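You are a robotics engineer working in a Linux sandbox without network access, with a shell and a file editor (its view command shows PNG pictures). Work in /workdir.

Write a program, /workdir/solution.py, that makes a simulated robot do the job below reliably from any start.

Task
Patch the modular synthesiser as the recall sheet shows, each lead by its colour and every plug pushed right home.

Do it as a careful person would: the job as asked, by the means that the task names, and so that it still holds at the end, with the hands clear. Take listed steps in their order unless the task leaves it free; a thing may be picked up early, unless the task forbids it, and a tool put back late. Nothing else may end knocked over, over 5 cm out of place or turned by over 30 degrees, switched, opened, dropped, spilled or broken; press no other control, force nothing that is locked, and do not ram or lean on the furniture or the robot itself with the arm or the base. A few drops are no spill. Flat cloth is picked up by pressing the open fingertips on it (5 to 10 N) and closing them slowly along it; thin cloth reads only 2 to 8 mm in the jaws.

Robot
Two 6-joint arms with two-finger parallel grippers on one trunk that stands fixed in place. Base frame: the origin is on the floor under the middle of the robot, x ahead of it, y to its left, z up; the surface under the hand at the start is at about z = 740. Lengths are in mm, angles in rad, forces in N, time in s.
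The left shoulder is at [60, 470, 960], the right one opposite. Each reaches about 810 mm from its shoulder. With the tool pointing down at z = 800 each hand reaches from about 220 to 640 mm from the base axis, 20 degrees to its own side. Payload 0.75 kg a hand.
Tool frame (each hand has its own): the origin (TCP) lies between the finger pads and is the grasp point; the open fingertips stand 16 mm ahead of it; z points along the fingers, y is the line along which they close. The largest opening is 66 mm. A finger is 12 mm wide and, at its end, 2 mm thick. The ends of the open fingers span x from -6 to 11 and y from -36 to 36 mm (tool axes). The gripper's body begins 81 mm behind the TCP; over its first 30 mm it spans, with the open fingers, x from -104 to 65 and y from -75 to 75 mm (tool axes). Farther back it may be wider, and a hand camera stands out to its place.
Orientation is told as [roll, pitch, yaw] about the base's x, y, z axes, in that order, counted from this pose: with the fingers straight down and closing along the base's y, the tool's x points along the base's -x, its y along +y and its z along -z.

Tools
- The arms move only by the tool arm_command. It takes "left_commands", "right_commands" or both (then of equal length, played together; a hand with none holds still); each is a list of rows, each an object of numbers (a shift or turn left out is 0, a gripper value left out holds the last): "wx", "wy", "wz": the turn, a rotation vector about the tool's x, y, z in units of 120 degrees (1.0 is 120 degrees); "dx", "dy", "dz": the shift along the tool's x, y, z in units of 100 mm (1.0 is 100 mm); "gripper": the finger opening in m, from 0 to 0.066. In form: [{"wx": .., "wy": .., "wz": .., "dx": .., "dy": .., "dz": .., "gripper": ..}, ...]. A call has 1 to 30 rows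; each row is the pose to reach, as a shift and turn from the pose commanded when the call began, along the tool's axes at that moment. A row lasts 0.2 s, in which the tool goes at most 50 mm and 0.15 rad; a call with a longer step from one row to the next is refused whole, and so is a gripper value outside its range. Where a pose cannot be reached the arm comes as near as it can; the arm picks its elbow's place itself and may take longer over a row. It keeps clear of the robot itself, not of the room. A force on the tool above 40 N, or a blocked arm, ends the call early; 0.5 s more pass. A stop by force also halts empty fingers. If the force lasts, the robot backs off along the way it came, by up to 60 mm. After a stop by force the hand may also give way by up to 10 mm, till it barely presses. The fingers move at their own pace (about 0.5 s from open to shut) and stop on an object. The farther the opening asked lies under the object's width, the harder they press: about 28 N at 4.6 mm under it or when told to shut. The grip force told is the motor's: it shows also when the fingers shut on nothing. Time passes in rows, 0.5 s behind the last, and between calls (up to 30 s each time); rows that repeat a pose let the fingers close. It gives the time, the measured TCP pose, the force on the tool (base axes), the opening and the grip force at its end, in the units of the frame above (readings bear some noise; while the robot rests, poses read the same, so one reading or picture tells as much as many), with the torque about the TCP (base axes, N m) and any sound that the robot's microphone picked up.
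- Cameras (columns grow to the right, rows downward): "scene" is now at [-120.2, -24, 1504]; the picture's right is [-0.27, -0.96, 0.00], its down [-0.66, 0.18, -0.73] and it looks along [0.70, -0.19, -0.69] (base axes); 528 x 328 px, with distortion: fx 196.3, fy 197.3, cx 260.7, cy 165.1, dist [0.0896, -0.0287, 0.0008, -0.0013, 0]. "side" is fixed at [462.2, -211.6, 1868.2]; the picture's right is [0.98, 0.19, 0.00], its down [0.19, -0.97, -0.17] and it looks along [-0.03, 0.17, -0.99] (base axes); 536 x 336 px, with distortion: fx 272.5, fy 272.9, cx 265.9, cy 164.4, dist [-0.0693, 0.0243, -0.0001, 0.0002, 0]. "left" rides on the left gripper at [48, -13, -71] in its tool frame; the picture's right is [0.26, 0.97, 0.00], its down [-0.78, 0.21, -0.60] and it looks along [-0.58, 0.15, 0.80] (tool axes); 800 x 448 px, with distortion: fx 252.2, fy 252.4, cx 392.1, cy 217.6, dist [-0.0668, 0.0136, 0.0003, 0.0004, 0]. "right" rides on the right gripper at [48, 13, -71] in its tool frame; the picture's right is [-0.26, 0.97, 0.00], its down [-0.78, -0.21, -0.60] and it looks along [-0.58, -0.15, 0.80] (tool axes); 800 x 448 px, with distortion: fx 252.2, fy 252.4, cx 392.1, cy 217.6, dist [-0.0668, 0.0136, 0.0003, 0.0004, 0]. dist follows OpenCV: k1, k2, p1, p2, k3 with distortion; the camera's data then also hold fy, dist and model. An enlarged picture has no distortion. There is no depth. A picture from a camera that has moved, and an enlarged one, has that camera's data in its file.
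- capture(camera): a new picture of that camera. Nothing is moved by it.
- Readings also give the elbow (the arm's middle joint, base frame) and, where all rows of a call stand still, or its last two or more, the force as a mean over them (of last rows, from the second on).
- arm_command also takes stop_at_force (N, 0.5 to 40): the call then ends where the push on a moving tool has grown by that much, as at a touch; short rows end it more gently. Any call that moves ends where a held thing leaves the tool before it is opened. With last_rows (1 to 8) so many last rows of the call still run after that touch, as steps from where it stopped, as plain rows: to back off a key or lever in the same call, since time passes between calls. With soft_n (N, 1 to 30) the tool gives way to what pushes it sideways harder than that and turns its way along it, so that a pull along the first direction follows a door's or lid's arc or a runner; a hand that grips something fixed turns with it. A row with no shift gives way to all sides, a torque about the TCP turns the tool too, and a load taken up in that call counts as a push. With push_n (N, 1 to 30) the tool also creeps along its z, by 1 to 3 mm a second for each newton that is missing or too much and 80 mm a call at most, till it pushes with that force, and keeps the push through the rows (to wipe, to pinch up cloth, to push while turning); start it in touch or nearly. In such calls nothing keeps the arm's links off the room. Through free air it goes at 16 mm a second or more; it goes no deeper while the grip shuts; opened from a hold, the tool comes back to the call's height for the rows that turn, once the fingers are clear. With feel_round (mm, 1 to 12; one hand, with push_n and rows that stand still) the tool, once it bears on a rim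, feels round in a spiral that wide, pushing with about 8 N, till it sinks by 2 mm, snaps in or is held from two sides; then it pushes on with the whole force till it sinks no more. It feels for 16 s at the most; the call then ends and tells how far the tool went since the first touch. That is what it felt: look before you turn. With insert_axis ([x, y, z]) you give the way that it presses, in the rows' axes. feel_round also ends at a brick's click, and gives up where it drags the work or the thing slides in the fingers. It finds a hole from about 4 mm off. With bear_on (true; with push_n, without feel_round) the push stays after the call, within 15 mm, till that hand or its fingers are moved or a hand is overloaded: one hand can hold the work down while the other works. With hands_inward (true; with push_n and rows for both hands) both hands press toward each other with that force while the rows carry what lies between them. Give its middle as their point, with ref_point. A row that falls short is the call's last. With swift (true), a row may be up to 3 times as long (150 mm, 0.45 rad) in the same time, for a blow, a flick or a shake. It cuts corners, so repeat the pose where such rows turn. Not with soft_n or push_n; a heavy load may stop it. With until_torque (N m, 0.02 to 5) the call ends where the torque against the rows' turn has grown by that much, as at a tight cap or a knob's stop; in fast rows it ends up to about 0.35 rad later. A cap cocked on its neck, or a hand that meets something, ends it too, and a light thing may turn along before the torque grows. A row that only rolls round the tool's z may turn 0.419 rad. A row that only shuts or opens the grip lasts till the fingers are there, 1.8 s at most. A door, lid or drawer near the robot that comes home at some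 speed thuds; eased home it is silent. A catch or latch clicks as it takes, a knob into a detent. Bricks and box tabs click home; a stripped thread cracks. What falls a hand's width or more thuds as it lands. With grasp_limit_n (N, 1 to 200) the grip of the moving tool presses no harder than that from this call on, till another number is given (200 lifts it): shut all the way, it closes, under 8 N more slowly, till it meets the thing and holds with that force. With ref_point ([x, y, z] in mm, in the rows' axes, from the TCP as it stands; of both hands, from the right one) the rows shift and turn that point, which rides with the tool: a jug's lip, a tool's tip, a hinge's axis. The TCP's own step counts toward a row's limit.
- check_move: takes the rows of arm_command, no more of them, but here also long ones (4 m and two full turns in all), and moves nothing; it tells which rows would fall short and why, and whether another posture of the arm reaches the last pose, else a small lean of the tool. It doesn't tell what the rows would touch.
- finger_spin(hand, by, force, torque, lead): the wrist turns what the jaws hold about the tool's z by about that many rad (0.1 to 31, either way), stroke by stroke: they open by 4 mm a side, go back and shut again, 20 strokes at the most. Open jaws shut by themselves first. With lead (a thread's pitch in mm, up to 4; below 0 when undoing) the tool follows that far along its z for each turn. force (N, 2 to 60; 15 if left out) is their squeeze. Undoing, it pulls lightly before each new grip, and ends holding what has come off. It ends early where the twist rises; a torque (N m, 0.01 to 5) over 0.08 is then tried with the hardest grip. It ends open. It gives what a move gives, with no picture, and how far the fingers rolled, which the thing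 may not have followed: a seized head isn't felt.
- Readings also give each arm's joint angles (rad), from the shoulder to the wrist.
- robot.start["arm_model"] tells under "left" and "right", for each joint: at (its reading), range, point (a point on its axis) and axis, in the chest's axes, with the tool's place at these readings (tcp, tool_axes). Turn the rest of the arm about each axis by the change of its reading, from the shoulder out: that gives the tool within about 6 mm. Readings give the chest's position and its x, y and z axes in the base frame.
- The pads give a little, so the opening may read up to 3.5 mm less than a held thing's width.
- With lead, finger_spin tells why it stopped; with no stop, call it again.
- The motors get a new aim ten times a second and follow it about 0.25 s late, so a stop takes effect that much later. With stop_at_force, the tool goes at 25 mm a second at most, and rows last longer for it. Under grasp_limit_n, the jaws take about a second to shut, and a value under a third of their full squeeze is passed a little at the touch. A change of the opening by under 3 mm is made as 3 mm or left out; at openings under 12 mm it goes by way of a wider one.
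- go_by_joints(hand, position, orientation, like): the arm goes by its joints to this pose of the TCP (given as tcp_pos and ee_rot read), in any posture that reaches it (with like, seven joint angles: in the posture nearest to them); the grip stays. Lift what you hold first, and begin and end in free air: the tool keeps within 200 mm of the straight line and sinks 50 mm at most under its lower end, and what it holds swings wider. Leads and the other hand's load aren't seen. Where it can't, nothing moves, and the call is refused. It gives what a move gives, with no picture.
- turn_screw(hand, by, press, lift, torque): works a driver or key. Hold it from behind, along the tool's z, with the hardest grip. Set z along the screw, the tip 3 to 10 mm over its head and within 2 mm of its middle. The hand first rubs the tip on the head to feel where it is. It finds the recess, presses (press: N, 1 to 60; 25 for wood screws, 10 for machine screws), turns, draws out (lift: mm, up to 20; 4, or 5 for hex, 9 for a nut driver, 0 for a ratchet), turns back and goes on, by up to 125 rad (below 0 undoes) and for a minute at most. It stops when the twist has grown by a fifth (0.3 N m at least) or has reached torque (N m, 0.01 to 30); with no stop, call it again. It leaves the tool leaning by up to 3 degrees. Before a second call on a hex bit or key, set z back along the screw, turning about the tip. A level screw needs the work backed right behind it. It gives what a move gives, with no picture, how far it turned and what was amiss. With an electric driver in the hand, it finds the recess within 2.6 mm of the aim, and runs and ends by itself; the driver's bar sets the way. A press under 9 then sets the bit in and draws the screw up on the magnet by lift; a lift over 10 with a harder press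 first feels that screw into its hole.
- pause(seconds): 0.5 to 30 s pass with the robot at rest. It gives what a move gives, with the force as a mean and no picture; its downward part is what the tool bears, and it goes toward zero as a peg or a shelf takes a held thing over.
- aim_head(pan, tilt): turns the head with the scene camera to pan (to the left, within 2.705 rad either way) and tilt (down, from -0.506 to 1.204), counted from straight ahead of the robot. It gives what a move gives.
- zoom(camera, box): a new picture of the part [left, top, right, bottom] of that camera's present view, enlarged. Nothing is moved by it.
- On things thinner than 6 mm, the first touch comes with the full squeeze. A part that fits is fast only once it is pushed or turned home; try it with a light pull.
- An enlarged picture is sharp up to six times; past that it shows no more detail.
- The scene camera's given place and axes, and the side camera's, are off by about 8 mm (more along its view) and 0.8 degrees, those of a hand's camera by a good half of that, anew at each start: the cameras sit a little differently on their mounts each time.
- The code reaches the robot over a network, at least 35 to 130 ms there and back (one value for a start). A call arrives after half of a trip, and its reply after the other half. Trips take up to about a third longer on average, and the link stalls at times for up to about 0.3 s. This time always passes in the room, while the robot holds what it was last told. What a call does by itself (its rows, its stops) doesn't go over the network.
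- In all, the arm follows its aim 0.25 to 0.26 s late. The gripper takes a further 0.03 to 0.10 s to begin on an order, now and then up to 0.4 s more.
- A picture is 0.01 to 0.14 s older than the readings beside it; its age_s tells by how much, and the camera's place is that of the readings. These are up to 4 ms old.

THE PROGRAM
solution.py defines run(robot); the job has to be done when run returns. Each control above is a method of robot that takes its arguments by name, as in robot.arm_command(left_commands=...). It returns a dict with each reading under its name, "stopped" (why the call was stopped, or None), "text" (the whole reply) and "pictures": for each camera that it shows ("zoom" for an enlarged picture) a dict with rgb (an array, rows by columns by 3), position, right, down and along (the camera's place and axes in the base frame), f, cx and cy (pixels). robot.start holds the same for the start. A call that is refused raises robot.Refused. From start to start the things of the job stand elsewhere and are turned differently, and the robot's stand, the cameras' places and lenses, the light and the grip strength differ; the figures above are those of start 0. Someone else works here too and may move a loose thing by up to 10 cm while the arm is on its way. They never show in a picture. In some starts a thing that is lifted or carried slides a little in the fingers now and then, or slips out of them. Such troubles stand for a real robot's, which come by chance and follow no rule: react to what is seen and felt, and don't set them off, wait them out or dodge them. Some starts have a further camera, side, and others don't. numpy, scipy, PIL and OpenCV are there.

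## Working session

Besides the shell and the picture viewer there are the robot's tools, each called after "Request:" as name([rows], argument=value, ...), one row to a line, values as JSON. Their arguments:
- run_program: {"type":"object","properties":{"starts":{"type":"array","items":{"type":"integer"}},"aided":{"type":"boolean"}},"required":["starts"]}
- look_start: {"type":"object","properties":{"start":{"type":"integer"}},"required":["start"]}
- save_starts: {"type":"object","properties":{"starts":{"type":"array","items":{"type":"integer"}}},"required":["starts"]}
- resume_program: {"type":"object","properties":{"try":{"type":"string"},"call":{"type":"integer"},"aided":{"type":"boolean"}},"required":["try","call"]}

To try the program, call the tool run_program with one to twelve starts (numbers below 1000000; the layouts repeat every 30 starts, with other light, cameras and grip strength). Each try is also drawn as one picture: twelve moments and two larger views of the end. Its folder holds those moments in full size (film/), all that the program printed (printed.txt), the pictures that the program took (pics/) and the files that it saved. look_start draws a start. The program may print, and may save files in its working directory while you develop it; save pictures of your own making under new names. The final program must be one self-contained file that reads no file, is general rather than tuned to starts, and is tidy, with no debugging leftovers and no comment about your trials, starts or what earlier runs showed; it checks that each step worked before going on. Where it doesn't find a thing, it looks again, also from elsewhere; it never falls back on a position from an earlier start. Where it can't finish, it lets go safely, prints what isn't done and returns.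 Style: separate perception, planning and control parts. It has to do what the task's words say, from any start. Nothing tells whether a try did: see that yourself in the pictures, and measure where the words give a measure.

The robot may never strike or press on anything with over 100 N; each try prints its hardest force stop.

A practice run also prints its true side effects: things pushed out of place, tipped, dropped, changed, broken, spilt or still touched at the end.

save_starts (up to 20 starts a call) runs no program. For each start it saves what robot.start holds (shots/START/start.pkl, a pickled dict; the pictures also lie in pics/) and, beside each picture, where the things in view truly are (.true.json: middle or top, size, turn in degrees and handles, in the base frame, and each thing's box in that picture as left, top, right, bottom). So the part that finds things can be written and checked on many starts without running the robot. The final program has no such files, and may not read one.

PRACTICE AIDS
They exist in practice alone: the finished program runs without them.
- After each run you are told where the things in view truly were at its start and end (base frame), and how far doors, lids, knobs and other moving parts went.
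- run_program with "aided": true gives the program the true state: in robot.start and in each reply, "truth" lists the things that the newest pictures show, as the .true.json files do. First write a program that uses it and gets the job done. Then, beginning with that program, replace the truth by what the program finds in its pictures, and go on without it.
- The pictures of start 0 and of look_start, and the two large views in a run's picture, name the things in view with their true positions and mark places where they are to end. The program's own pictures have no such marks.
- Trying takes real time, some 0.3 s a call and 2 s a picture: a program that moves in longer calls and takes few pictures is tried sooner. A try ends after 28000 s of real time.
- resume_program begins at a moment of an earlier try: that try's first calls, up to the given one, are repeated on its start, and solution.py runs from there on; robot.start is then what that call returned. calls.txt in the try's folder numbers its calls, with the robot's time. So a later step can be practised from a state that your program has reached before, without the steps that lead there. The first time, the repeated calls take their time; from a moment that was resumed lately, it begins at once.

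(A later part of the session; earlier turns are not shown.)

```bash
cd /workdir; cat src/f_sheet.py src/k_room.py src/l_plan.py
```

```text
# --------------------------------------------------------------------------------------------------
# Perception: the recall sheet
# --------------------------------------------------------------------------------------------------
# The sheet draws the panel at full size, and its frame lies like the panel's: x up the sheet, y to the left.

SHEET_LEAN, SHEET_HALF_SIZE = deg(60), (165.0, 215.0)


def expected_sheet(panel):
    return panel @ pose(turn_y(-SHEET_LEAN), [330.0, 0.0, 82.0])


def find_dots(view, frame):
    """Round patches of ink, as points on the x-y plane of a frame."""
    xs, ys = np.arange(-240.0, 240.0), np.arange(-420.0, 420.0)
    logs = np.log(view.flatten(view.rgb, frame, xs, ys) + 4.0).astype(np.float32)
    paper = cv2.morphologyEx(cv2.GaussianBlur(logs, (0, 0), 1.5), cv2.MORPH_CLOSE, np.ones((41, 41), np.uint8))
    inked = ((paper - logs).max(axis=2) > 0.25).astype(np.uint8)
    inked = cv2.morphologyEx(inked, cv2.MORPH_OPEN, cv2.getStructuringElement(cv2.MORPH_ELLIPSE, (11, 11)))
    _, _, boxes, middles = cv2.connectedComponentsWithStats(inked)
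    sides = boxes[:, 2:4]
    round_ones = (sides.max(axis=1) < 34) & (sides.max(axis=1) < 1.6 * sides.min(axis=1))
    return middles[round_ones, ::-1] + [xs[0], ys[0]]


def dot_colour(view, sheet, jack):
    """The colour of a jack's dot against the paper round it; None for the grey of an unused jack."""
    spot = sheet @ pose(place=JACKS[jack])
    ink, paper = (view.flatten(view.rgb, spot, steps, steps).reshape(-1, 3)
                  for steps in (np.arange(-3.5, 4.0, 1.0), np.arange(-22.0, 23.0, 2.0)))
    ink = (np.median(ink, axis=0) + 4.0) / (np.percentile(paper, 75, axis=0) + 4.0)
    hue, saturation = hue_and_saturation(np.log(ink))
    if saturation < 0.28:
        return "white" if ink.mean() > 0.87 else None
    return min(HUES, key=lambda colour: abs(wrap(hue - deg(HUES[colour][0]))))


def read_sheet(view, panel):
    """The sheet's frame and each lead's two jacks, or None if the picture leaves any doubt."""
    sheet = expected_sheet(panel)
    dots = find_dots(view, sheet)
    pairs = name_rings(dots)
    if pairs is None:
        return None
    pixels = view.project(apply(sheet, np.c_[dots[pairs[:, 0]], np.zeros(len(pairs))]))
    camera, error = fit_camera(view, JACKS[pairs[:, 1]], pixels, inverse(sheet) @ view.camera)
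    sheet = view.camera @ inverse(camera)
    if error > 1.5 * view.scale_at(sheet[:3, 3]) or not view.shows(apply(sheet, JACKS), 6.0).all():
        return None
    patch = {}
    for jack in range(len(JACKS)):
        colour = dot_colour(view, sheet, jack)
        if colour != "white" and jack not in pairs[:, 1]:
            return None
        patch.setdefault(colour, []).append(jack)
    patch.pop(None, None)
    return (sheet, patch) if all(len(jacks) == 2 for jacks in patch.values()) else None


# --------------------------------------------------------------------------------------------------
# Planning: what the arms must keep clear of (a body is a set of balls: x, y, z, radius)
# --------------------------------------------------------------------------------------------------

FINGER_BALLS = np.array([(3.0, 1.0, 12.5, 3.0), (4.5, 2.5, 3.0, 4.0), (7.0, 5.0, -9.0, 6.0), (11.0, 8.0, -24.0, 9.0),
                         (16.0, 12.0, -42.0, 12.0), (16.0, 14.0, -62.0, 14.0)])
BODY_BALLS = np.array([(x, y, -96.0, 16.0) for x in (-12.0, 12.0) for y in (-60.0, -30.0, 0.0, 30.0, 60.0)]
                      + [(-82.0, y, -120.0, 28.0) for y in (-8.0, 8.0)]
                      + [(-45.0, 0.0, -122.0, 20.0), (0.0, 0.0, -130.0, 36.0), (0.0, 0.0, -170.0, 36.0)])
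FINGER_END = 8  # so many of a hand's first balls make up the ends of its fingers
NO_BALLS = np.zeros((0, 4))
FAR = 5000.0


@functools.lru_cache(maxsize=None)
def hand_balls(sign, gap):
    """The gripper in its tool frame, fingertips first."""
    fingers = [ball * [x, y, 1, 1] + [0, y * gap / 2, 0, 0] for ball in FINGER_BALLS for x in (-1, 1) for y in (-1, 1)]
    return np.vstack([fingers, BODY_BALLS, [(52.0, 13.0 * sign, -88.0, 18.0)]])


def moved_balls(matrix, balls):
    return np.c_[apply(matrix, balls[:, :3]), balls[:, 3]]


def rod(start, end, radius, count):
    return np.c_[np.linspace(start, end, count), np.full(count, radius)]


def plug_balls(plug, first=3.0, last=PLUG_LENGTH):
    along = np.arange(first, last, 7.0)
    return np.c_[plug.at(along), np.interp(along, *PROFILE.T)]


def arm_balls(model, joints, gap, load=NO_BALLS):
    """An arm from its fingertips to its elbow, with what it holds (given in the tool frame)."""
    elbow, wrist, tool = model.chain(joints + model.offsets)
    hand = moved_balls(tool, np.vstack([hand_balls(model.sign, round(gap)), load]))
    return moved_balls(model.base, np.vstack([hand, rod(wrist, elbow, 38.0, 7)]))


def apart(balls, others):
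    """The least gap between two bodies."""
    return (cdist(balls[:, :3], others[:, :3]) - balls[:, 3:] - others[:, 3]).min() if len(others) else np.inf


class Block:
    def __init__(self, low, high, frame=np.eye(4)):
        self.middle, self.half = np.add(low, high) / 2, np.subtract(high, low) / 2
        self.into = inverse(frame)

    def gap(self, balls):
        beyond = np.abs(apply(self.into, balls[:, :3]) - self.middle) - self.half
        return (np.linalg.norm(np.maximum(beyond, 0), axis=1) + np.minimum(beyond.max(axis=1), 0) - balls[:, 3]).min()


class Room:
    """The furniture, and what is known so far of the things on the desk."""

    def __init__(self):
        self.panel = None
        self.seated, self.plugs = {}, NO_BALLS
        self.blocks = {"stand": Block((-FAR, -FAR, 0), (200, FAR, 835)),
                       "wall": Block((-FAR, -FAR, 0), (FAR, -690, FAR)),
                       "partition": Block((900, -FAR, 0), (FAR, FAR, FAR)),
                       "synthesiser": Block((0, -400, 0), (FAR, 400, 830)),
                       "sheet": Block((540, -400, 0), (FAR, 400, 1000))}

    def set_panel(self, panel):
        self.panel = panel
        self.blocks["synthesiser"] = Block((-70, -181, -FAR), (108, 181, 0), panel)
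        self.blocks["knobs"] = Block((72, -155, -FAR), (98, 155, 22), panel)

    def set_sheet(self, sheet):
        """The sheet's face, and the prop behind it."""
        height, width = SHEET_HALF_SIZE
        self.blocks["sheet"] = Block((-height, -width, -200.0), (height, width, 2.0), sheet)

    def jack(self, number):
        return apply(self.panel, JACKS[number])

    def seated_balls(self, jacks):
        """The plugs in these jacks, with the stiff start of their cables."""
        return np.vstack([NO_BALLS] + [plug_balls(Plug(self.jack(jack) - PIN_LENGTH * UP, UP), 36.0, 100.0)
                                       for jack in jacks])

    def clearance(self, balls, skip=()):
        gaps = [block.gap(balls) for name, block in self.blocks.items() if name not in skip]
        if "desk" not in skip:
            gaps.append((balls[:, 2] - balls[:, 3]).min() - TABLE_Z)
        if "plugs" not in skip:
            gaps.append(apart(balls, self.plugs))
        return min(gaps)

    def seat(self, jack, colour):
        self.seated[jack] = colour
        self.plugs = self.seated_balls(self.seated)


def find_route(start, goal, clearance, valid, wanted=30.0, tries=160):
    """Postures from start to goal (joint vectors of one or both arms) that keep clear, or None."""
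    def spread(corners):
        legs = [np.linspace(a, b, int(np.abs(b - a).max() / 0.05) + 2)[1:] for a, b in zip(corners, corners[1:])]
        return np.vstack(legs)

    def rate(vias):
        path = spread([start, *vias, goal])
        gaps = np.array([clearance(joints) for joints in path])
        due = np.minimum(np.minimum(ends[0] + 150 * distance(path, start), ends[1] + 150 * distance(path, goal)), wanted)
        lack = np.maximum(due - gaps, 0.0)
        return distance(path[1:], path[:-1]).sum() + np.sum((lack / 15.0) ** 2), lack.max(), gaps.min(), path

    ends, rng = (clearance(start), clearance(goal)), np.random.default_rng(0)
    vias = np.linspace(start, goal, 4)[1:3]
    best = rate(vias)
    for _ in range(tries):
        if best[1] < 0.3 * wanted:
            break
        shifts = rng.normal(size=(1, len(start))) * rng.choice([0.08, 0.2, 0.45]) * (rng.random(len(start)) < 0.5)
        other = vias + shifts * [[[1], [0]], [[0], [1]], [[1], [1]]][rng.integers(3)]
        if all(map(valid, other)) and (rating := rate(other))[0] < best[0]:
            vias, best = other, rating
    return best[3] if best[2] >= min(4.0, min(ends) - 2.0) else None


# --------------------------------------------------------------------------------------------------
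# Planning: where to look from
# --------------------------------------------------------------------------------------------------

SIGHT = unit([-0.17, 0.0, 1.0])  # the middle of what the fingers leave free of a hand camera's view, in tool axes


def bearing(model, point):
    """The azimuth of a point from the arm's shoulder."""
    return math.atan2(point[1] - model.shoulder[1], point[0] - model.shoulder[0])


def in_sight(model, tool, points):
    """Which points the hand's camera shows, clear of the fingers."""
    rays = apply(inverse(tool), points) - model.mount[:3, 3]
    pixels = HAND_VIEW.project(points, tool @ model.mount)
    return (rays[..., 0] > -0.46 * rays[..., 2]) & np.all((pixels > 12) & (pixels < HAND_VIEW.size - 12), axis=-1)


def outlooks(model, target, azimuths, tilts, rolls, reaches):
    """Postures that look at the target, by the tool's azimuth, tilt and roll (degrees) and the camera's distance."""
    for azimuth, tilt, roll, reach in itertools.product(azimuths, tilts, rolls, reaches):
        axes = tool_axes(*deg([azimuth, tilt, roll]))
        joints = model.posture(pose(axes, target - axes @ (SIGHT * reach + model.mount[:3, 3])), 0.15)
        if joints is not None:
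            yield joints


def diverse(postures, count, start):
    """Some of the postures that differ much from each other, in an order that is short to travel."""
    postures = np.array(postures)
    weights, chosen, tour = np.array([3.0, 2.0, 2.0, 1.0, 1.5, 0.7]), [], [start]
    for _ in range(min(count, len(postures))):
        known = np.array(chosen or [postures.mean(axis=0)])
        chosen.append(postures[np.argmax(cdist(postures * weights, known * weights).min(axis=1))])
    while chosen:
        tour.append(chosen.pop(int(np.argmin(np.abs(np.array(chosen) - tour[-1]).max(axis=1)))))
    return tour[1:]


# --------------------------------------------------------------------------------------------------
# Planning: grips, and the way into a jack
# --------------------------------------------------------------------------------------------------

def gripped(along, slant, depth=5.0):
    """A plug in the tool frame: held so far from its tip, and pointing so many degrees off the fingers."""
    axis = -np.array([math.sin(deg(slant)), 0.0, math.cos(deg(slant))])
    return Plug(depth * UP - along * axis, axis)


PIN_SPOT, BARREL_SPOT = 14.0, 49.0
PUSH_GRIP = gripped(BARREL_SPOT, 51.0)  # slanted, so that the hand stays above the panel while the plug is upright
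OVER_JACK = 95.0


def tools_round(held, plug, step=10):
    """The tool poses, all round a plug's axis, that bring a plug in the tool frame onto it."""
    outer, inner = basis(plug.axis), basis(held.axis).T
    for spin in range(0, 360, step):
        axes = outer @ turn_z(deg(spin)) @ inner
        yield pose(axes, plug.tip - axes @ held.tip)


def realigned(tool, held, plug):
    """The pose nearest to this one that brings a plug in the tool frame onto another."""
    axes = turn_onto(tool[:3, :3] @ held.axis, plug.axis) @ tool[:3, :3]
    return pose(axes, plug.tip - axes @ held.tip)


def backed(tool, length):
    return shifted(tool, -length * tool[:3, 2])


def strain(model, joints):
    """How awkward a posture is: about 0 with room to all sides, 1 or more near a limit."""
    return (3.0 * max(0.45 - model.margin(joints), 0.0)) ** 2 + 0.06 * (joints[3] ** 2 + (joints[3] + joints[5]) ** 2)


def entries(model, room, jack, held=PUSH_GRIP):
    """The tool poses from which this arm can seat a plug in a jack, each with its strain and its body."""
    for tool in tools_round(held, Plug(room.jack(jack) - PIN_LENGTH * UP, UP), 4):
        postures = [model.posture(stop) for stop in (tool, shifted(tool, (PIN_LENGTH + OVER_JACK) * UP),
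                                                     shifted(tool, 50.0 * UP), backed(tool, 50.0))]
        if all(joints is not None for joints in postures) and np.abs(np.diff(postures[:3], axis=0)).max() < 1.0:
            balls = arm_balls(model, postures[0], 24.0)
            if room.clearance(balls[FINGER_END:], ("plugs",)) > 2.0:
                yield tool, max(strain(model, joints) for joints in postures), balls


def crowding(gap):
    return (np.maximum(14.0 - gap, 0.0) / 7.0) ** 2


def slack(first, second):
    """How much cable is to spare between two plugs, once it has room to bend."""
    return CABLE_LENGTH - 60.0 - distance(first.at(PLUG_LENGTH + 30.0), second.at(PLUG_LENGTH + 30.0))


def cable_balls(first, second):
    """Roughly how the cable arches between two plugs."""
    share = np.linspace(0.0, 1.0, 24)[:, None]
    blends = np.c_[(1 - share) ** 3, 3 * share * (1 - share) ** 2, 3 * share ** 2 * (1 - share), share ** 3]
    for reach in np.arange(40.0, 240.0, 20.0):
        curve = blends @ np.r_[first.at(PLUG_LENGTH + np.array([0, reach])), second.at(PLUG_LENGTH + np.array([reach, 0]))]
        if distance(curve[1:], curve[:-1]).sum() > CABLE_LENGTH - 15.0:
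            break
    return np.c_[curve, np.full(len(curve), 3.0)]


def hanging_plug(held):
    """Where a lead's other plug hangs, below a held one."""
    out = held.axis * [1.0, 1.0, 0.0]
    drop = CABLE_LENGTH - 70.0 * (1.0 + held.axis[2]) ** 2
    return Plug(held.at(PLUG_LENGTH) + 45.0 * out - (drop + PLUG_LENGTH) * UP, UP)


def carries(model, held, plug, step=15):
    """The postures that bring a plug in the tool frame onto another, each with its tool pose."""
    for tool in tools_round(held, plug, step):
        if (joints := model.posture(tool, 0.12)) is not None:
            yield joints, tool


def cheapest(options, further_cost, limit=400):
    """The best of some (cost, ...) tuples, given a further cost that takes longer to work out."""
    best, least = None, np.inf
    for option in sorted(options, key=lambda option: option[0])[:limit]:
        if option[0] >= least:
            break
        if (cost := option[0] + further_cost(*option[1:])) < least:
            best, least = option[1:], cost
    print(f"      chose at cost {least:.2f}")
    return best


def squeeze(gap, least, wanted):
    """The cost of a gap: nothing if it is as wide as wanted, and too much under the least."""
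    return np.inf if gap < least else 2.0 * (max(wanted - gap, 0.0) / (wanted - least)) ** 2


def grip_spot(held):
    """How far from its tip the fingers hold a plug."""
    return held.tip[0] / -held.axis[0]


def grip_slant(held):
    return np.degrees(math.atan2(-held.axis[0], -held.axis[2]))
```

```bash
cd /workdir; cat src/m_rig.py src/n_job.py
```

```text
# --------------------------------------------------------------------------------------------------
# Control: the hands
# --------------------------------------------------------------------------------------------------

ROW_TIME, ROW_SHIFT, ROW_TURN, ROW_JOINT, MOST_ROWS = 0.2, 44.0, 0.135, 0.2, 30
FRICTION_BAND = np.array([4.0, 11.0, 6.5, 4.0, 3.0, 4.0]) / 1000  # how far a joint trails its aim, either way


class Setback(Exception):
    """A step did not work; the job goes on from what is seen next."""


@contextlib.contextmanager
def attempt():
    """Runs a step that may fail without ending the job."""
    try:
        yield
    except Setback as setback:
        print("setback:", setback)


class Hand:
    """The latest readings of one arm, and the joint angles that its motors aim at."""

    def __init__(self, side, start):
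        self.side = side
        self.model = ArmModel(side, start)
        self.take(start)
        self.aim = self.joints - self.sag(self.joints)
        self.trail = np.zeros(6)
        self.held = None
        self.tint = np.ones(3, np.float32)

    def take(self, reply):
        self.joints = np.delete(np.array(reply[f"{self.side}_joint angles"], float), 2)
        self.read = pose(Rotation.from_euler("xyz", reply[f"{self.side}_ee_rot"]).as_matrix() @ FINGERS_DOWN,
                         reply[f"{self.side}_tcp_pos"])
        self.gap = reply[f"{self.side}_finger_gap"]
        self.force = np.array(reply.get(f"{self.side}_mean force") or reply[f"{self.side}_contact_force"], float)

    @property
    def pose(self):
        return self.read @ inverse(self.model.read_pose(self.joints)) @ self.model.true_pose(self.joints)

    def plug(self, joints=None):
        """Where the held plug is, now or in another posture."""
        return self.held.moved(self.pose if joints is None else self.model.true_pose(joints))

    def sag(self, joints):
        """How far the arm's weight takes its joints from their aim."""
        elbow, wrist, tool = self.model.chain(joints)
        out = [(point - self.model.shoulder) @ heading(self.model.sign * joints[0]) for point in (elbow, wrist, tool[:3, 3])]
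        return np.array([0.0, 2e-5 * (out[1] + out[2]), 1.3e-5 * (out[1] + out[2] - 2 * out[0]), 0.0, 0.003, 0.0])

    def aims_along(self, path, offset=None):
        """The aims that draw the joints along a path against their weight and friction."""
        aims, trail, last = [], self.trail, self.joints
        for joints in path:
            trail = np.clip(trail - 20.0 * np.sign(joints - last) * np.maximum(np.abs(joints - last) - 0.0006, 0.0),
                            -FRICTION_BAND, FRICTION_BAND)
            aims.append(joints - trail - (self.sag(joints) if offset is None else offset))
            last = joints
        return aims

    def aim_at(self, aim):
        self.trail = np.clip(self.trail - (aim - self.aim), -FRICTION_BAND, FRICTION_BAND)
        self.aim = aim

    def row(self, aim, gap=None):
        step = inverse(self.model.read_pose(self.aim)) @ self.model.read_pose(aim)
        values = np.r_[turn_vector(step[:3, :3]) / deg(120), step[:3, 3] / 100]
        row = dict(zip(("wx", "wy", "wz", "dx", "dy", "dz"), map(float, values)))
        return row if gap is None else dict(row, gripper=gap / 1000)

    def line_to(self, target):
        """The postures along a straight line from here to a true pose."""
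        path = self.model.line(self.joints, self.model.true_pose(self.joints) @ inverse(self.pose) @ target)
        if path is None:
            raise Setback(f"the {self.side} hand can't reach {target[:3, 3].round()}")
        return path

    def balls(self, joints=None, gap=None):
        return arm_balls(self.model, self.joints if joints is None else joints, self.gap if gap is None else gap,
                         NO_BALLS if self.held is None else plug_balls(self.held))


class Rig:
    """Motions of the two hands, and their cameras."""

    def __init__(self, robot):
        self.robot = robot
        self.hands = {side: Hand(side, robot.start) for side in SIDES}
        self.reply = robot.start

    def call(self, name, **arguments):
        try:
            reply = getattr(self.robot, name)(**arguments)
        except self.robot.Refused as refusal:
            raise Setback(f"{name} was refused: {refusal}") from refusal
        if "left_tcp_pos" in reply:
            self.reply = reply
            for hand in self.hands.values():
                hand.take(reply)
        return reply

    def pause(self, seconds):
        self.call("pause", seconds=seconds)

    def look(self, hand, points=None, margin=8.0):
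        """A picture from the hand's camera, enlarged round some points if they are given."""
        if points is None:
            reply = self.call("capture", camera=hand.side)
        else:
            reply = self.call("zoom", camera=hand.side, box=zoom_box(hand.pose @ hand.model.mount, points, margin))
        view = View(next(iter(reply["pictures"].values())))
        view.rgb /= hand.tint
        view.joints = hand.joints
        view.camera = hand.model.true_camera(view.told, view.joints)
        return view

    def play(self, aims, gap=None, **options):
        """Runs each hand's list of aims as the rows of one call; tells whether they ran to their end."""
        rows = {f"{hand.side}_commands": [hand.row(aim, gap) for aim in path] for hand, path in aims.items()}
        reply = self.call("arm_command", **rows, **options)
        cut_short = reply["stopped"] or "out of reach" in reply["text"]
        for hand, path in aims.items():
            for aim in path:
                hand.aim_at(aim)
            if cut_short:
                hand.aim, hand.trail = hand.joints - hand.sag(hand.joints), np.zeros(6)
        return not cut_short

    def grip(self, hand, gap, rows=2, **options):
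        self.play({hand: [hand.aim] * rows}, gap, **options)

    def follow(self, paths, speed=200.0, gap=None, easing=3):
        """Moves the hands together along lists of postures; tells whether they got to the end."""
        for hand in paths:
            if np.any(np.abs(hand.joints - hand.sag(hand.joints) - hand.aim) > 3 * FRICTION_BAND):
                hand.aim = hand.joints - hand.sag(hand.joints) - hand.trail
        aims = {hand: np.array([hand.aim] + hand.aims_along(path)) for hand, path in paths.items()}
        return all(self.play(call, gap) for call in timetable(aims, speed, easing))

    def ease(self, hand, target, speed=60.0):
        """A short straight move, reckoned from where the hand has come to rest under its present aim."""
        aims = np.array([hand.aim] + hand.aims_along(hand.line_to(target), hand.joints - hand.aim - hand.trail))
        return all(self.play(call) for call in timetable({hand: aims}, speed, 2))


def timetable(aims, speed, easing):
    """Cuts equally long paths of aims into calls of rows; each call speeds up and slows down over so many rows."""
    def rows_needed(hand, path):
        poses = [hand.model.read_pose(joints) for joints in path]
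        shifts, turns = np.array([gap_between(a, b) for a, b in zip(poses, poses[1:])]).T
        return np.max([shifts / min(speed * ROW_TIME, ROW_SHIFT), turns / ROW_TURN,
                       np.abs(np.diff(path, axis=0)).max(axis=1) / ROW_JOINT], axis=0)

    marks = np.r_[0.0, np.cumsum(np.max([rows_needed(*item) for item in aims.items()], axis=0) + 1e-6)]
    calls = math.ceil(marks[-1] / (MOST_ROWS + 1 - easing))
    for first, last in itertools.pairwise(np.linspace(0.0, marks[-1], calls + 1)):
        places = np.linspace(first, last, math.ceil(last - first) + 1)[1:]
        places = np.r_[np.full(easing - 1, first), places, np.full(easing - 1, last)]
        yield {hand: list(np.array([np.convolve(np.interp(places, marks, joint), np.ones(easing) / easing, "valid")
                                    for joint in path.T]).T) for hand, path in aims.items()}


# --------------------------------------------------------------------------------------------------
# The job: moving about and taking stock
# --------------------------------------------------------------------------------------------------

class Workplace:
    """The rig in its room: free moves that keep clear of everything, and the first look round."""

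    def __init__(self, robot):
        self.rig, self.room = Rig(robot), Room()
        self.hands = list(self.rig.hands.values())

    def other(self, hand):
        return self.hands[1 - self.hands.index(hand)]

    def clearance(self, postures, skip=()):
        """The least gap with some hands in these postures, and the rest where they are."""
        bodies = {hand: hand.balls(postures.get(hand)) for hand in self.hands}
        return min(apart(*bodies.values()), *(self.room.clearance(bodies[hand], skip) for hand in postures))

    def travel(self, goals, speed=220.0, also=None, gap=None, easing=3):
        """Takes the hands through free air to these postures; also(postures) is a further gap to keep."""
        def split(joints):
            return dict(zip(goals, joints.reshape(-1, 6)))

        path = find_route(np.concatenate([hand.joints for hand in goals]), np.concatenate(list(goals.values())),
                          lambda joints: min(self.clearance(split(joints)), also(split(joints)) if also else np.inf),
                          lambda joints: all(hand.model.margin(part) > 0.08 for hand, part in split(joints).items()))
        if path is None:
            raise Setback("no clear way was found")
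        if not self.rig.follow(dict(zip(goals, np.split(path, len(goals), axis=1))), speed, gap, easing):
            raise Setback(f"a free move was cut short ({self.rig.reply['stopped']})")

    def rest_posture(self, hand):
        place = np.array([330.0, -hand.model.sign * 430.0, 1060.0])
        return hand.model.posture(pose(tool_axes(bearing(hand.model, place), 0.2, 0.0), place))

    def rest(self, *hands):
        goals = {hand: self.rest_posture(hand) for hand in hands}
        if any(np.abs(joints - hand.joints).max() > 0.05 for hand, joints in goals.items()):
            self.travel(goals, gap=66.0)

    def go_look(self, hand, points, azimuths=range(-90, 91, 30), tilts=(0, 15), rolls=range(-90, 91, 15),
                reaches=(330, 380)):
        """Goes where the hand's camera shows most of the points."""
        def merit(joints):
            shown = in_sight(hand.model, hand.model.true_pose(joints), points).mean()
            return 10 * shown + min(self.clearance({hand: joints}), 50.0) / 10 - 0.3 * distance(joints, hand.joints)

        postures = [joints for joints in outlooks(hand.model, points.mean(axis=0), azimuths, tilts, rolls, reaches)
                    if self.clearance({hand: joints}) > 20.0]
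        if not postures:
            raise Setback(f"the {hand.side} hand can't look at {points.mean(axis=0).round()}")
        self.travel({hand: max(postures, key=merit)})

    def find_panel(self):
        """The panel's rough frame, from the first picture that shows enough of its jacks."""
        for x, y in ((400, -20), (330, -120), (470, 80), (470, -120), (330, 80), (560, -20), (400, 220), (400, -260)):
            hand = self.rig.hands["left" if y > 0 else "right"]
            with attempt():
                self.rest(self.other(hand))
                self.go_look(hand, JACKS + [x, y, PANEL_Z])
                view = self.rig.look(hand)
                if (sighting := sight_panel(view)) and len(sighting.jacks) >= 11:
                    frame = view.camera @ inverse(sighting.camera_on_panel)
                    return pose(turn_z(math.atan2(frame[1, 0], frame[0, 0])), [*frame[:2, 3], PANEL_Z])
        raise Setback("the synthesiser was not found")

    def calibrate_arms(self):
        """Looks at the panel from differing postures, to learn how both arms truly stand and where the panel is."""
        self.room.set_panel(self.find_panel())
        jacks, sightings = apply(self.room.panel, JACKS), {side: [] for side in SIDES}
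        for hand in self.hands[::-1]:
            self.rest(self.other(hand))
            azimuths = hand.model.sign * np.arange(5, 96, 15)
            postures = [joints for joints in outlooks(hand.model, jacks.mean(axis=0), azimuths, (0, 15, 30, 45),
                                                      range(-135, 136, 15), (200, 250, 310))
                        if in_sight(hand.model, hand.model.true_pose(joints), jacks).sum() >= 14
                        and self.clearance({hand: joints}) > 50.0]
            for joints in diverse(postures, 6, hand.joints) + postures[::len(postures) // 6 + 1]:
                with attempt():
                    self.travel({hand: joints})
                    self.rig.pause(0.5)
                    sightings[hand.side] += filter(None, [sight_panel(self.rig.look(hand))])
                if len(sightings[hand.side]) == 6:
                    break
        arms = {hand.side: hand.model for hand in self.hands}
        for _ in range(2):
            if min(map(len, sightings.values())) < 4:
                raise Setback("the panel was seen too seldom to calibrate the arms")
            panel, misfits = calibrate(arms, sightings)
            fitting = iter(misfits < 3.0)
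            sightings = {side: [sighting for sighting in sightings[side] if next(fitting)] for side in arms}
        print(panel[:3, 3], np.degrees(np.arctan2(panel[1, 0], panel[0, 0])), misfits)
        self.room.set_panel(panel)
        for hand in self.hands:
            hand.tint = grey_tint(sightings[hand.side])

    def read_patch(self):
        """Each lead's two jacks, from the recall sheet."""
        corners = np.array([(x, y, 0.0) for x in (-70.0, 70.0) for y in (-230.0, 230.0)])
        for hand, across in itertools.product(self.hands, (0.0, 110.0, -110.0)):
            with attempt():
                self.rest(self.other(hand))
                self.go_look(hand, apply(expected_sheet(self.room.panel), corners + [0.0, across, 0.0]),
                             hand.model.sign * np.array([0, 10, 20]), (45, 55, 65), range(-30, 31, 15), (380, 440))
                for points in (apply(expected_sheet(self.room.panel), corners * 1.25 + [0.0, across, 0.0]), None):
                    if reading := read_sheet(self.rig.look(hand, points), self.room.panel):
                        self.room.set_sheet(reading[0])
                        return reading[1]
        raise Setback("the recall sheet could not be read")

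    def survey(self, side, colours):
        """The plugs of these colours that lie on one side of the desk, and the pictures that show them."""
        hand, found, views = self.rig.hands[side], {colour: [] for colour in colours}, []
        for x in (400.0, 590.0):
            points = np.array([(x + dx, -hand.model.sign * y, TABLE_Z) for dx in (-110, 0, 110) for y in (80, 330, 580)])
            self.go_look(hand, points, reaches=(380, 430))
            views.append(self.rig.look(hand, points))
            for colour, plugs in found.items():
                for plug in lying_plugs(views[-1], colour, (480.0, -hand.model.sign * 300.0), (290.0, 380.0)):
                    if (self.room.clearance(plug_balls(plug), ("desk", "stand")) > -8.0
                            and all(distance(plug.at(45.0), other.at(45.0)) > 12.0 for other in plugs)):
                        plugs.append(plug)
        return found, views
```

```bash
cd /workdir; cat src/o_hands.py; cat dev/dbg.py dev/ex13.py dev/ex14.py dev/load.py dev/lm.py dev/mk.sh
```

```text
# --------------------------------------------------------------------------------------------------
# The job: handling plugs
# --------------------------------------------------------------------------------------------------

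WHOLE_PLUG = np.array([0.0, PLUG_LENGTH])
STAND_OFF, OPENING = 100.0, 36.0
SWING_PERIOD, SWING_DECAY = 1.25, 15.0  # of a hanging lead, in s
CALM = round(SWING_PERIOD / ROW_TIME)  # moves that ease over so many rows leave a hanging lead at rest


def trace(self, tag):
    pass


class Handler(Workplace):
    """The steps that get a plug from the desk into a jack."""

    def __init__(self, robot):
        super().__init__(robot)
        self.rng = np.random.default_rng(1)

    def choose(self, options, further_cost, what):
        choice = cheapest(options, further_cost)
        if choice is None:
            raise Setback(f"no posture was found to {what}")
        return choice

    def glide(self, hand, target, speed=120.0, gap=None):
        if not self.rig.follow({hand: hand.line_to(target)}, speed, gap):
            raise Setback(f"the {hand.side} hand was stopped ({self.rig.reply['stopped']})")

    def settle(self, hand, target, within=1.2):
        """Brings the hand to a pose close by, as exactly as its joints allow."""
        for _ in range(3):
            if not self.rig.ease(hand, target):
                raise Setback(f"the {hand.side} hand was stopped ({self.rig.reply['stopped']})")
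            if distance(hand.pose[:3, 3], target[:3, 3]) < within:
                break

    def see(self, hand, colour, guess, doubt):
        view = keep(self.rig.look(hand, guess.at(WHOLE_PLUG), 10.0 + 1.2 * doubt), "see", guess=guess, doubt=doubt, colour=colour)
        plug = LOG[-1]["plug"] = find_plug(view, colour, guess, doubt)
        if plug is None:
            raise Setback(f"the {colour} plug is not where the {hand.side} hand looked for it")
        return plug

    def see_still(self, hand, colour, guess, doubt):
        """A hanging plug, once it has stopped swinging."""
        for _ in range(5):
            views = []
            for _ in range(3):
                time.sleep(SWING_PERIOD / 4)
                views.append(keep(self.rig.look(hand, guess.at(WHOLE_PLUG), 10.0 + 1.2 * doubt), "swing", guess=guess, doubt=doubt, colour=colour))
            plugs = list(filter(None, (find_plug(view, colour, guess, doubt) for view in views)))
            if len(plugs) < 2:
                break
            places = np.array([plug.at(45.0) for plug in plugs])
            axis, swing = unit(sum(plug.axis for plug in plugs)), distance(places, places.mean(axis=0)).max()
            guess, doubt = Plug(places.mean(axis=0) - 45.0 * axis, axis), 12.0 + swing
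            print(f"      swing {swing:.1f}")
            if swing < 3.0:
                return guess
            self.rig.pause(float(np.clip(SWING_DECAY * math.log(swing / 2.2), 3.0, 30.0)))
        raise Setback(f"the {colour} plug was not seen to hang still")

    def way_in(self, hand, tool, opening, skip=()):
        """The least gap as the open hand comes along its fingers to a pose; minus infinity if it can't."""
        postures = [hand.model.posture(backed(tool, length), 0.1) for length in (STAND_OFF, STAND_OFF / 2, 0.0)]
        if any(joints is None for joints in postures) or np.abs(np.diff(postures, axis=0)).max() > 0.9:
            return -np.inf
        bodies = [hand.balls(joints, opening) for joints in postures]
        above_desk = min((balls[FINGER_END + 8:, 2] - balls[FINGER_END + 8:, 3]).min() for balls in bodies) - TABLE_Z
        return min(above_desk, *(self.room.clearance(balls, ("desk", *skip)) for balls in bodies))

    def close_in(self, hand, colour, plug, grip):
        """From its stand-off the open hand comes round a plug, and is corrected by sight on the way."""
        self.glide(hand, backed(realigned(hand.pose, grip, plug), 35.0))
        plug = self.see(hand, colour, plug, 4.0)
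        self.settle(hand, realigned(hand.pose, grip, plug), 2.5)
        plug = self.see(hand, colour, plug, 3.0)
        target = realigned(hand.pose, grip, plug)
        print("      off", target[:3, 3] - hand.pose[:3, 3])
        if distance(target[:3, 3], hand.pose[:3, 3]) > 1.5:
            self.settle(hand, target)
        return plug

    def shut_on(self, hand, colour, plug):
        """Shuts the fingers, and checks by their gap and by sight that they hold the plug."""
        held = plug.moved(inverse(hand.pose))
        self.rig.grip(hand, 0.0)
        hand.held = Plug(held.tip * [1, 0, 1], unit(held.axis * [1, 0, 1]))
        print("      shut", hand.gap, hand.force)
        self.check_grip(hand, colour)

    def check_grip(self, hand, colour):
        """Updates where the plug sits in the fingers."""
        width = 2 * np.interp(grip_spot(hand.held), *PROFILE.T)
        if not width - 4.5 < hand.gap < width + 1.5:
            raise Setback(f"the {hand.side} hand does not hold the {colour} plug")
        hand.held = self.see(hand, colour, hand.plug(), 3.0).moved(inverse(hand.pose))
        print(f"      {hand.side} holds at {grip_spot(hand.held):.1f} slant {grip_slant(hand.held):.1f}", hand.held)

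    def pick(self, hand, colour, plugs, spot):
        """Takes one of a lead's plugs from the desk, by a spot along it."""
        def choose_grip(plugs):
            options = [(strain(hand.model, joints) + (tool[2, 1] / 0.12) ** 2 + ((slant + 90) / 25) ** 2, tool, grip, plug)
                       for plug in plugs for slant in (-90, -75, -60, -105) for grip in [gripped(spot, slant, 9.0)]
                       for joints, tool in carries(hand.model, grip, plug, 5) if tool[2, 2] < 0 and abs(tool[2, 1]) < 0.3]
            return self.choose(options, lambda tool, grip, plug: squeeze(self.way_in(hand, tool, 30.0), 3.0, 20.0),
                               f"pick up the {colour} lead")

        tool, grip, plug = choose_grip(plugs)
        self.travel({hand: hand.model.posture(backed(tool, STAND_OFF))}, gap=30.0)
        plug = self.see(hand, colour, plug, 10.0)
        self.glide(hand, backed(realigned(hand.pose, grip, plug), 35.0))
        plug = self.see(hand, colour, plug, 4.0)
        self.settle(hand, shifted(realigned(hand.pose, grip, plug), 9.0 * UP), 2.0)
        plug = self.see(hand, colour, plug, 3.0)
        target = realigned(hand.pose, grip, plug)
        print("      plug", plug, "target", target[:3, 3], "at", hand.pose[:3, 3], hand.force)
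        self.settle(hand, shifted(target, 0.5 * UP), 1.6)
        print("      down", hand.pose[:3, 3] - target[:3, 3], hand.force)
        self.shut_on(hand, colour, plug)
        self.glide(hand, shifted(hand.pose, 110.0 * UP))

    def hold_up(self, hand, places):
        """Carries a held plug to the best of some places, with its cable leaving it downward if the arm allows."""
        axes = [-UP] + [unit(heading(deg(azimuth)) - UP * slope) for azimuth in range(0, 360, 30) for slope in (2.5, 1.0, 0.3, -0.2)]
        options = [(cost + strain(hand.model, joints) + 1.5 * (1 + axis[2]) + 0.15 * distance(joints, hand.joints), joints)
                   for place, cost in places for axis in axes
                   for joints, _ in carries(hand.model, hand.held, Plug(place - PLUG_LENGTH * axis, axis), 20)]
        joints, = self.choose(options, lambda joints: squeeze(self.clearance({hand: joints}), 20.0, 50.0), "hold the lead up")
        self.travel({hand: joints}, 160.0, easing=CALM)

    def lift(self, hand):
        """Raises a lead till it hangs free, over the place where it lay."""
        place = hand.plug().at(PLUG_LENGTH)
        self.hold_up(hand, [(np.array([min(place[0] - 30.0, 500.0), np.clip(place[1], -520.0, 520.0), 1060.0]), 0.0)])
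        self.glide(hand, shifted(hand.pose, 130.0 * UP), 35.0)
        self.hold_up(hand, [(hand.plug().at(PLUG_LENGTH) + 110.0 * UP, 0.0)])

    def hang(self, hand):
        """Lets the lead's other plug hang where the other hand can take it."""
        places = [(np.array([x, -hand.model.sign * y, z]), (1420.0 - z) / 60 + abs(y - 130.0) / 100 + abs(x - 380.0) / 100)
                  for x in (340.0, 380.0) for y in (60.0, 130.0) for z in (1340.0, 1380.0, 1420.0)]
        self.hold_up(hand, places)

    def take(self, hand, colour, plug, grip, doubt):
        """Takes a plug that hangs or lies anywhere within reach."""
        def choose_tool(plug):
            holder = self.other(hand).balls()
            options = [(strain(hand.model, joints) + 0.1 * distance(joints, hand.joints), tool)
                       for joints, tool in carries(hand.model, grip, plug, 10)]
            return self.choose(options, lambda tool: squeeze(self.way_in(hand, tool, OPENING), 5.0, 40.0) + squeeze(
                apart(hand.balls(hand.model.posture(tool)), holder), 5.0, 40.0), f"take the {colour} plug")[0]

        self.travel({hand: hand.model.posture(backed(choose_tool(plug), STAND_OFF))}, gap=OPENING)
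        plug = self.see_still(hand, colour, plug, doubt)
        print("      hangs", plug.at(45.0), plug.axis)
        tool = backed(choose_tool(plug), STAND_OFF - 20.0)
        if gap_between(tool, hand.pose)[1] > 0.3 or distance(tool[:3, 3], hand.pose[:3, 3]) > 45.0:
            self.travel({hand: hand.model.posture(tool)})
            plug = self.see(hand, colour, plug, 8.0)
        self.shut_on(hand, colour, self.close_in(hand, colour, plug, grip))

    def hand_over(self, giver, colour, grips, seated=None):
        """Passes a plug to the other hand; the lead's other plug hangs free, or is seated."""
        taker, options = self.other(giver), []
        for _ in range(260):
            axis = unit(self.rng.normal(size=3) + [-0.8, 0.0, 0.0])
            if seated is None:
                place = self.rng.uniform([300.0, -110.0, 1270.0], [460.0, 110.0, 1420.0])
                cost = (1420.0 - place[2]) / 100 + 2.0 * max(axis[2] + 0.2, 0.0)
            else:
                place = seated.tip + self.rng.uniform([-150.0, -200.0, 210.0], [90.0, 200.0, 330.0])
                cost = squeeze(slack(Plug(place - 45.0 * axis, axis), seated), 15.0, 60.0)
            plug, grip = Plug(place - 45.0 * axis, axis), grips[self.rng.integers(len(grips))]
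            if cost < np.inf:
                gives = [(strain(giver.model, joints) + 0.15 * distance(joints, giver.joints), joints, tool)
                         for joints, tool in carries(giver.model, giver.held, plug, 20)]
                takes = [(strain(taker.model, joints), joints, tool) for joints, tool in carries(taker.model, grip, plug, 20)]
                options += [(cost + give[0] + take[0] + max(give[2][:3, 2] @ take[2][:3, 2], 0.0), give[1], take[2], grip)
                            for give in gives for take in takes if abs(give[2][:3, 1] @ take[2][:3, 1]) < 0.9
                            or give[2][:3, 2] @ take[2][:3, 2] < 0]

        def crush(give, tool, grip):
            way, body = self.way_in(taker, tool, OPENING), giver.balls(give)
            if way < 10.0:
                return np.inf
            bare = arm_balls(giver.model, give, giver.gap)
            bodies = [arm_balls(taker.model, taker.model.posture(backed(tool, length)), OPENING) for length in (0, 50, STAND_OFF)]
            cable = cable_balls(giver.plug(give), seated or hanging_plug(giver.plug(give)))[2:]
            return (squeeze(min(way, self.room.clearance(body)), 10.0, 60.0)
                    + squeeze(min(apart(bare, balls) for balls in bodies), 3.0, 10.0)
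                    + squeeze(min(apart(bare[24:], balls[24:]) for balls in bodies), 15.0, 50.0)
                    + squeeze(min(apart(cable, balls) for balls in (bare, *bodies)), -100.0, 15.0) * 20)

        give, tool, grip = self.choose(options, crush, f"pass the {colour} plug on")
        print("      handover", giver.plug(give), give, taker.model.posture(tool))
        tether = None if seated is None else lambda postures: slack(giver.plug(postures[giver]), seated)
        self.travel({giver: give}, 160.0, tether, easing=CALM)
        self.check_grip(giver, colour)
        self.travel({taker: taker.model.posture(backed(tool, STAND_OFF))}, gap=OPENING)
        trace(self, "handover")
        plug = self.close_in(taker, colour, self.see(taker, colour, giver.plug(), 8.0), grip)
        self.shut_on(taker, colour, plug)
        trace(self, "both")
        self.let_go(giver)
        self.check_grip(taker, colour)

    def let_go(self, hand, opening=OPENING, length=70.0):
        self.rig.grip(hand, opening, rows=1)
        hand.held = None
        self.glide(hand, backed(hand.pose, length))

    def wait_posture(self, hand, inserter, postures):
        """Where a hand can keep its plug while the other goes through some postures with the lead's other plug."""
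        plugs, bodies = [inserter.plug(joints) for joints in postures], [inserter.balls(joints) for joints in postures]
        options, now = [], hand.plug()
        for _ in range(200):
            axis = unit(now.axis + 0.5 * self.rng.normal(size=3))
            place = plugs[-1].tip + self.rng.uniform([-120.0, -220.0, 150.0], [100.0, 220.0, 400.0])
            plug = Plug(place - 45.0 * axis, axis)
            cost = squeeze(min(slack(plug, other) for other in plugs), 15.0, 60.0)
            if cost < np.inf:
                options += [(cost + strain(hand.model, joints) + 0.3 * distance(joints, hand.joints), joints)
                            for joints, _ in carries(hand.model, hand.held, plug, 20)]

        def crush(joints):
            body = hand.balls(joints)
            cable = min(apart(cable_balls(hand.plug(joints), plug)[2:-4], np.vstack([body, other]))
                        for plug, other in zip(plugs, bodies))
            return (squeeze(min(self.room.clearance(body), *(apart(body, other) for other in bodies)), 20.0, 70.0)
                    + 20 * squeeze(cable, -100.0, 15.0))

        return self.choose(options, crush, "hold the lead's other end")[0]

    def insert(self, hand, colour, jack, seated=None):
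        """Pushes the held plug home in a jack; the lead's other plug is seated, or in the other hand."""
        options = [(cost + crowding(apart(balls, self.room.plugs)), tool)
                   for tool, cost, balls in entries(hand.model, self.room, jack, hand.held)]
        home, = self.choose(options, lambda tool: 0.0, f"reach {JACK_NAMES[jack]}")
        over = hand.model.posture(shifted(home, (PIN_LENGTH + OVER_JACK) * UP))
        print("      azimuth", np.degrees(np.arctan2(home[1, 2], home[0, 2])), hand.model.posture(home))
        other, goals = self.other(hand), {hand: over}
        if other.held is not None:
            goals[other] = self.wait_posture(other, hand, [over, hand.model.posture(home)])
        self.travel(goals, 160.0, lambda postures: slack(hand.plug(postures[hand]), seated or other.plug(postures[other])))
        trace(self, "over")
        self.glide(hand, shifted(home, (PIN_LENGTH + 20.0) * UP))
        mouth = self.room.jack(jack)
        for height in (10.0, 5.0, 3.0, 3.0, 3.0, 3.0, 3.0):
            view = keep(self.rig.look(hand, np.r_[hand.plug().at(np.array([0.0, 70.0])), [mouth]], 10.0), "aim", colour=colour)
            plug = LOG[-1]["plug"] = find_plug(view, colour, hand.plug(), 2.0)
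            middle, share = fit_jack(view, self.room.panel, jack)
            if plug is None:
                raise Setback(f"the {colour} plug does not show in the {hand.side} hand")
            mouth = middle if share > 0.3 else mouth
            hand.held = plug.moved(inverse(hand.pose))
            print(f"      aim {share:.2f}", plug.tip - mouth, np.degrees(plug.axis[:2]), mouth - self.room.jack(jack), hand.force)
            if np.hypot(*(plug.tip - mouth)[:2]) < 0.9 and plug.tip[2] - mouth[2] < 5.0:
                break
            self.rig.ease(hand, realigned(hand.pose, hand.held, Plug(mouth + height * UP, UP)))
        self.press(hand, realigned(hand.pose, hand.held, Plug(mouth - PIN_LENGTH * UP, UP)))
        self.room.seat(jack, colour)
        trace(self, "in")
        self.let_go(hand, 24.0, 45.0)
        trace(self, "out")

    def press(self, hand, home):
        """Sinks the hand to a pose straight below it, pushing harder only while the plug does not move."""
        offset, force, drift = hand.joints - hand.aim - hand.trail, 0.0, np.zeros(3)
        for _ in range(24):
            before = hand.pose[2, 3] - home[2, 3]
            path = hand.line_to(shifted(home, max(before - (7.0 if before > PIN_LENGTH - 3.0 else 4.0), -1.5) * UP - drift))
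            aim = hand.aims_along(path, offset)[-1] + hand.model.give(path[-1], -force * UP)
            went_on = self.rig.play({hand: [(hand.aim + aim) / 2, aim, aim]})
            left = hand.pose[:3, 3] - home[:3, 3]
            print(f"      press {force:.0f}", left, hand.force, [line for line in self.rig.reply["text"].split("\n") if "heard" in line], self.rig.reply["stopped"])
            if "snap" in self.rig.reply["text"] or left[2] < 0.0 or not went_on:
                break
            drift = np.clip(drift + 0.5 * left * [1, 1, 0], -3.0, 3.0)
            force = min(force + 4.0, 28.0) if before - left[2] < 2.0 else force
        self.rig.play({hand: [hand.joints - offset] * 2})


import pickle, time
np.set_printoptions(precision=2,suppress=True,linewidth=200)
LOG=[]
def plugs(r,col): return [t for t in r.get('truth',[]) if t['name']==col+' patch plug']
def keep(v,tag,**k):
    LOG.append(dict(tag=tag,jpg=cv2.imencode('.png',v.rgb.astype(np.uint8))[1],view={a:b for a,b in v.__dict__.items() if a!='rgb'},**k)); return v
def ptp(rig,col,tag,cam='side'):
    p=plugs(rig.robot.capture(camera=cam),col); print(tag,rig.reply['t'],[(a['centre'],a['yaw'],a['tilt']) for a in p]); return p
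def trace(self,tag):
    r=self.rig.robot.capture(camera='side' if SIDE[0] else 'scene'); v=View(next(iter(r['pictures'].values())))
    p=np.array([np.r_[self.room.panel[:2,3],950.]]+[h.pose[:3,3] for h in self.hands if h.held is not None])
    u=v.project(p); m=230*v.scale_at(p[0]); lo=u.min(0)-m; hi=u.max(0)+m; half=v.size*min(((hi-lo)/v.size).max(),1)/2; c=np.clip((lo+hi)/2,half,v.size-half)
    z=self.rig.robot.zoom(camera='side' if SIDE[0] else 'scene',box=[int(a) for a in np.r_[c-half,c+half]]); keep(View(next(iter(z['pictures'].values()))),'trace',what=tag)
    print('TRACE',tag,'t',self.rig.reply['t'],[(a['name'][:3],a['centre'],a['tilt']) for a in r.get('truth',[]) if a['name'].endswith('plug') and a['centre'][2]>760])
SIDE=[True]
def stash(w,**k): pickle.dump(dict(P=w.room.panel,blocks={n:b.__dict__ for n,b in w.room.blocks.items()},err={h.side:h.model.errors for h in w.hands},tint={h.side:h.tint for h in w.hands},**k),open('cal.pkl','wb'))
def resumed(robot,cls,run):
    st=int(run.split('start')[1])%30
    robot.start['arm_model']=pickle.load(open(f'/workdir/shots/{st}/start.pkl','rb'))['arm_model']
    cal=pickle.load(open(f'/workdir/runs/{run}/cal.pkl','rb')); w=cls(robot); w.room.set_panel(cal['P'])
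    for n,d in cal['blocks'].items(): w.room.blocks[n].__dict__.update(d)
    for h in w.hands: h.model.set_errors(cal['err'][h.side]); h.tint=cal['tint'][h.side]
    return w,cal
def dump():
    for l in LOG:
        for k,v in l.items():
            if isinstance(v,Plug): l[k]=(v.tip,v.axis)
    pickle.dump(LOG,open('log.pkl','wb'))
def run(robot):
    w=Handler(robot); rig=w.rig; L,R=w.hands
    try:
        w.calibrate_arms(); patch=w.read_patch(); print(patch); w.rest(L,R)
        found={}
        for side in SIDES:
            f,_=w.survey(side,COLOURS); found.update({k:v for k,v in f.items() if v})
        w.rest(L,R)
        print({k:[p.at(37.5).round() for p in v] for k,v in found.items()}); stash(w,patch=patch,found={k:[(p.tip,p.axis) for p in v] for k,v in found.items()}); print('READY',rig.reply['t'])
        col='red'; a,b=patch[col]
        w.pick(L,col,found[col],PIN_SPOT); w.check_grip(L,col); w.lift(L); trace(w,'lifted'); w.hang(L); w.check_grip(L,col); trace(w,'hang')
        w.take(R,col,hanging_plug(L.plug()),PUSH_GRIP,45.0)
        w.insert(R,col,b); seated=Plug(w.room.jack(b)-PIN_LENGTH*UP,UP)
        w.hand_over(L,col,[PUSH_GRIP],seated); w.rest(L)
        w.insert(R,col,a,seated); w.rest(R); trace(w,'end')
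    finally: dump()
def run(robot):
    w,cal=resumed(robot,Handler,'019_start4'); rig=w.rig; L,R=w.hands; patch=cal['patch']; found={k:[Plug(*p) for p in v] for k,v in cal['found'].items()}
    try:
        col='red'; a,b=patch[col]
        w.pick(L,col,found[col],PIN_SPOT); w.check_grip(L,col); w.lift(L); trace(w,'lifted'); w.hang(L); w.check_grip(L,col); trace(w,'hang')
        w.take(R,col,hanging_plug(L.plug()),PUSH_GRIP,45.0)
        w.insert(R,col,b); seated=Plug(w.room.jack(b)-PIN_LENGTH*UP,UP)
        w.hand_over(L,col,[PUSH_GRIP],seated); w.rest(L)
        w.insert(R,col,a,seated); w.rest(R); trace(w,'end')
    except Setback as e: print('SETBACK',e); trace(w,'fail')
    finally: dump()
import glob, pickle, sys, time, json
for _f in sorted(glob.glob('/workdir/src/*.py')): exec(compile(open(_f).read(),_f,'exec'))
np.set_printoptions(precision=2,suppress=True,linewidth=200)
def start(i): return pickle.load(open(f'/workdir/shots/{i}/start.pkl','rb'))
def rundir(n):
    a=str(n).split('.'); return sorted(glob.glob(f'/workdir/runs/{int(a[0]):03d}_start{a[1] if len(a)>1 else "*"}'))[0]
def pic(f):
    d=json.load(open(f[:-4]+'.json')); d['rgb']=cv2.imread(f)[...,::-1]; return View(d)
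def pics(n,pat='*'): return sorted(glob.glob(rundir(n)+f'/pics/{pat}.png'),key=lambda f:int(f.split('/')[-1].split('_')[0]))
def save(name,im): cv2.imwrite('/workdir/tmp/'+name,np.clip(im,0,255).astype(np.uint8)[...,::-1] if im.ndim==3 else np.clip(im,0,255).astype(np.uint8))
def logged(n): return pickle.load(open(rundir(n)+'/log.pkl','rb'))
def asview(l):
    v=View.__new__(View); v.__dict__.update(l['view']); v.rgb=(l['rgb'] if 'rgb' in l else cv2.imdecode(l['jpg'],1)).astype(np.float32); return v
def drawplug(v,plug,im=None,col=(0,255,0)):
    im=np.clip(v.rgb*1.3,0,255).astype(np.uint8).copy() if im is None else im
    for u in v.project(plug_outline(plug,v.eye)[0]):
        if np.all(np.abs(u)<5000): cv2.circle(im,(int(round(u[0]*8)),int(round(u[1]*8))),10,col,-1,cv2.LINE_AA,3)
    return im
def unwarp(v,plug,res=8):
    c=plug.at(40.); side=unit(np.cross(plug.axis,c-v.eye)); F=pose(np.c_[side,plug.axis,np.cross(side,plug.axis)],plug.tip)
    return v.flatten(v.rgb,F,np.arange(-10,10,1/res),np.arange(-5,85,1/res))
import sys; exec(open('/workdir/dev/load.py').read())
sys.path.insert(0,'/workdir'); from dev.mont import mont
L=[l for n in sys.argv[1].split(',') for l in logged(n)]
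mont([asview(l).rgb.astype(np.uint8)[...,::-1].copy() for l in L if l['tag'] in sys.argv[4:]],'/workdir/tmp/m.png',int(sys.argv[2]),int(sys.argv[3]))
#!/bin/bash
cd /workdir; cat src/*.py dev/dbg.py dev/$1.py > solution.py; python3 -m py_compile solution.py && wc -l solution.py
```

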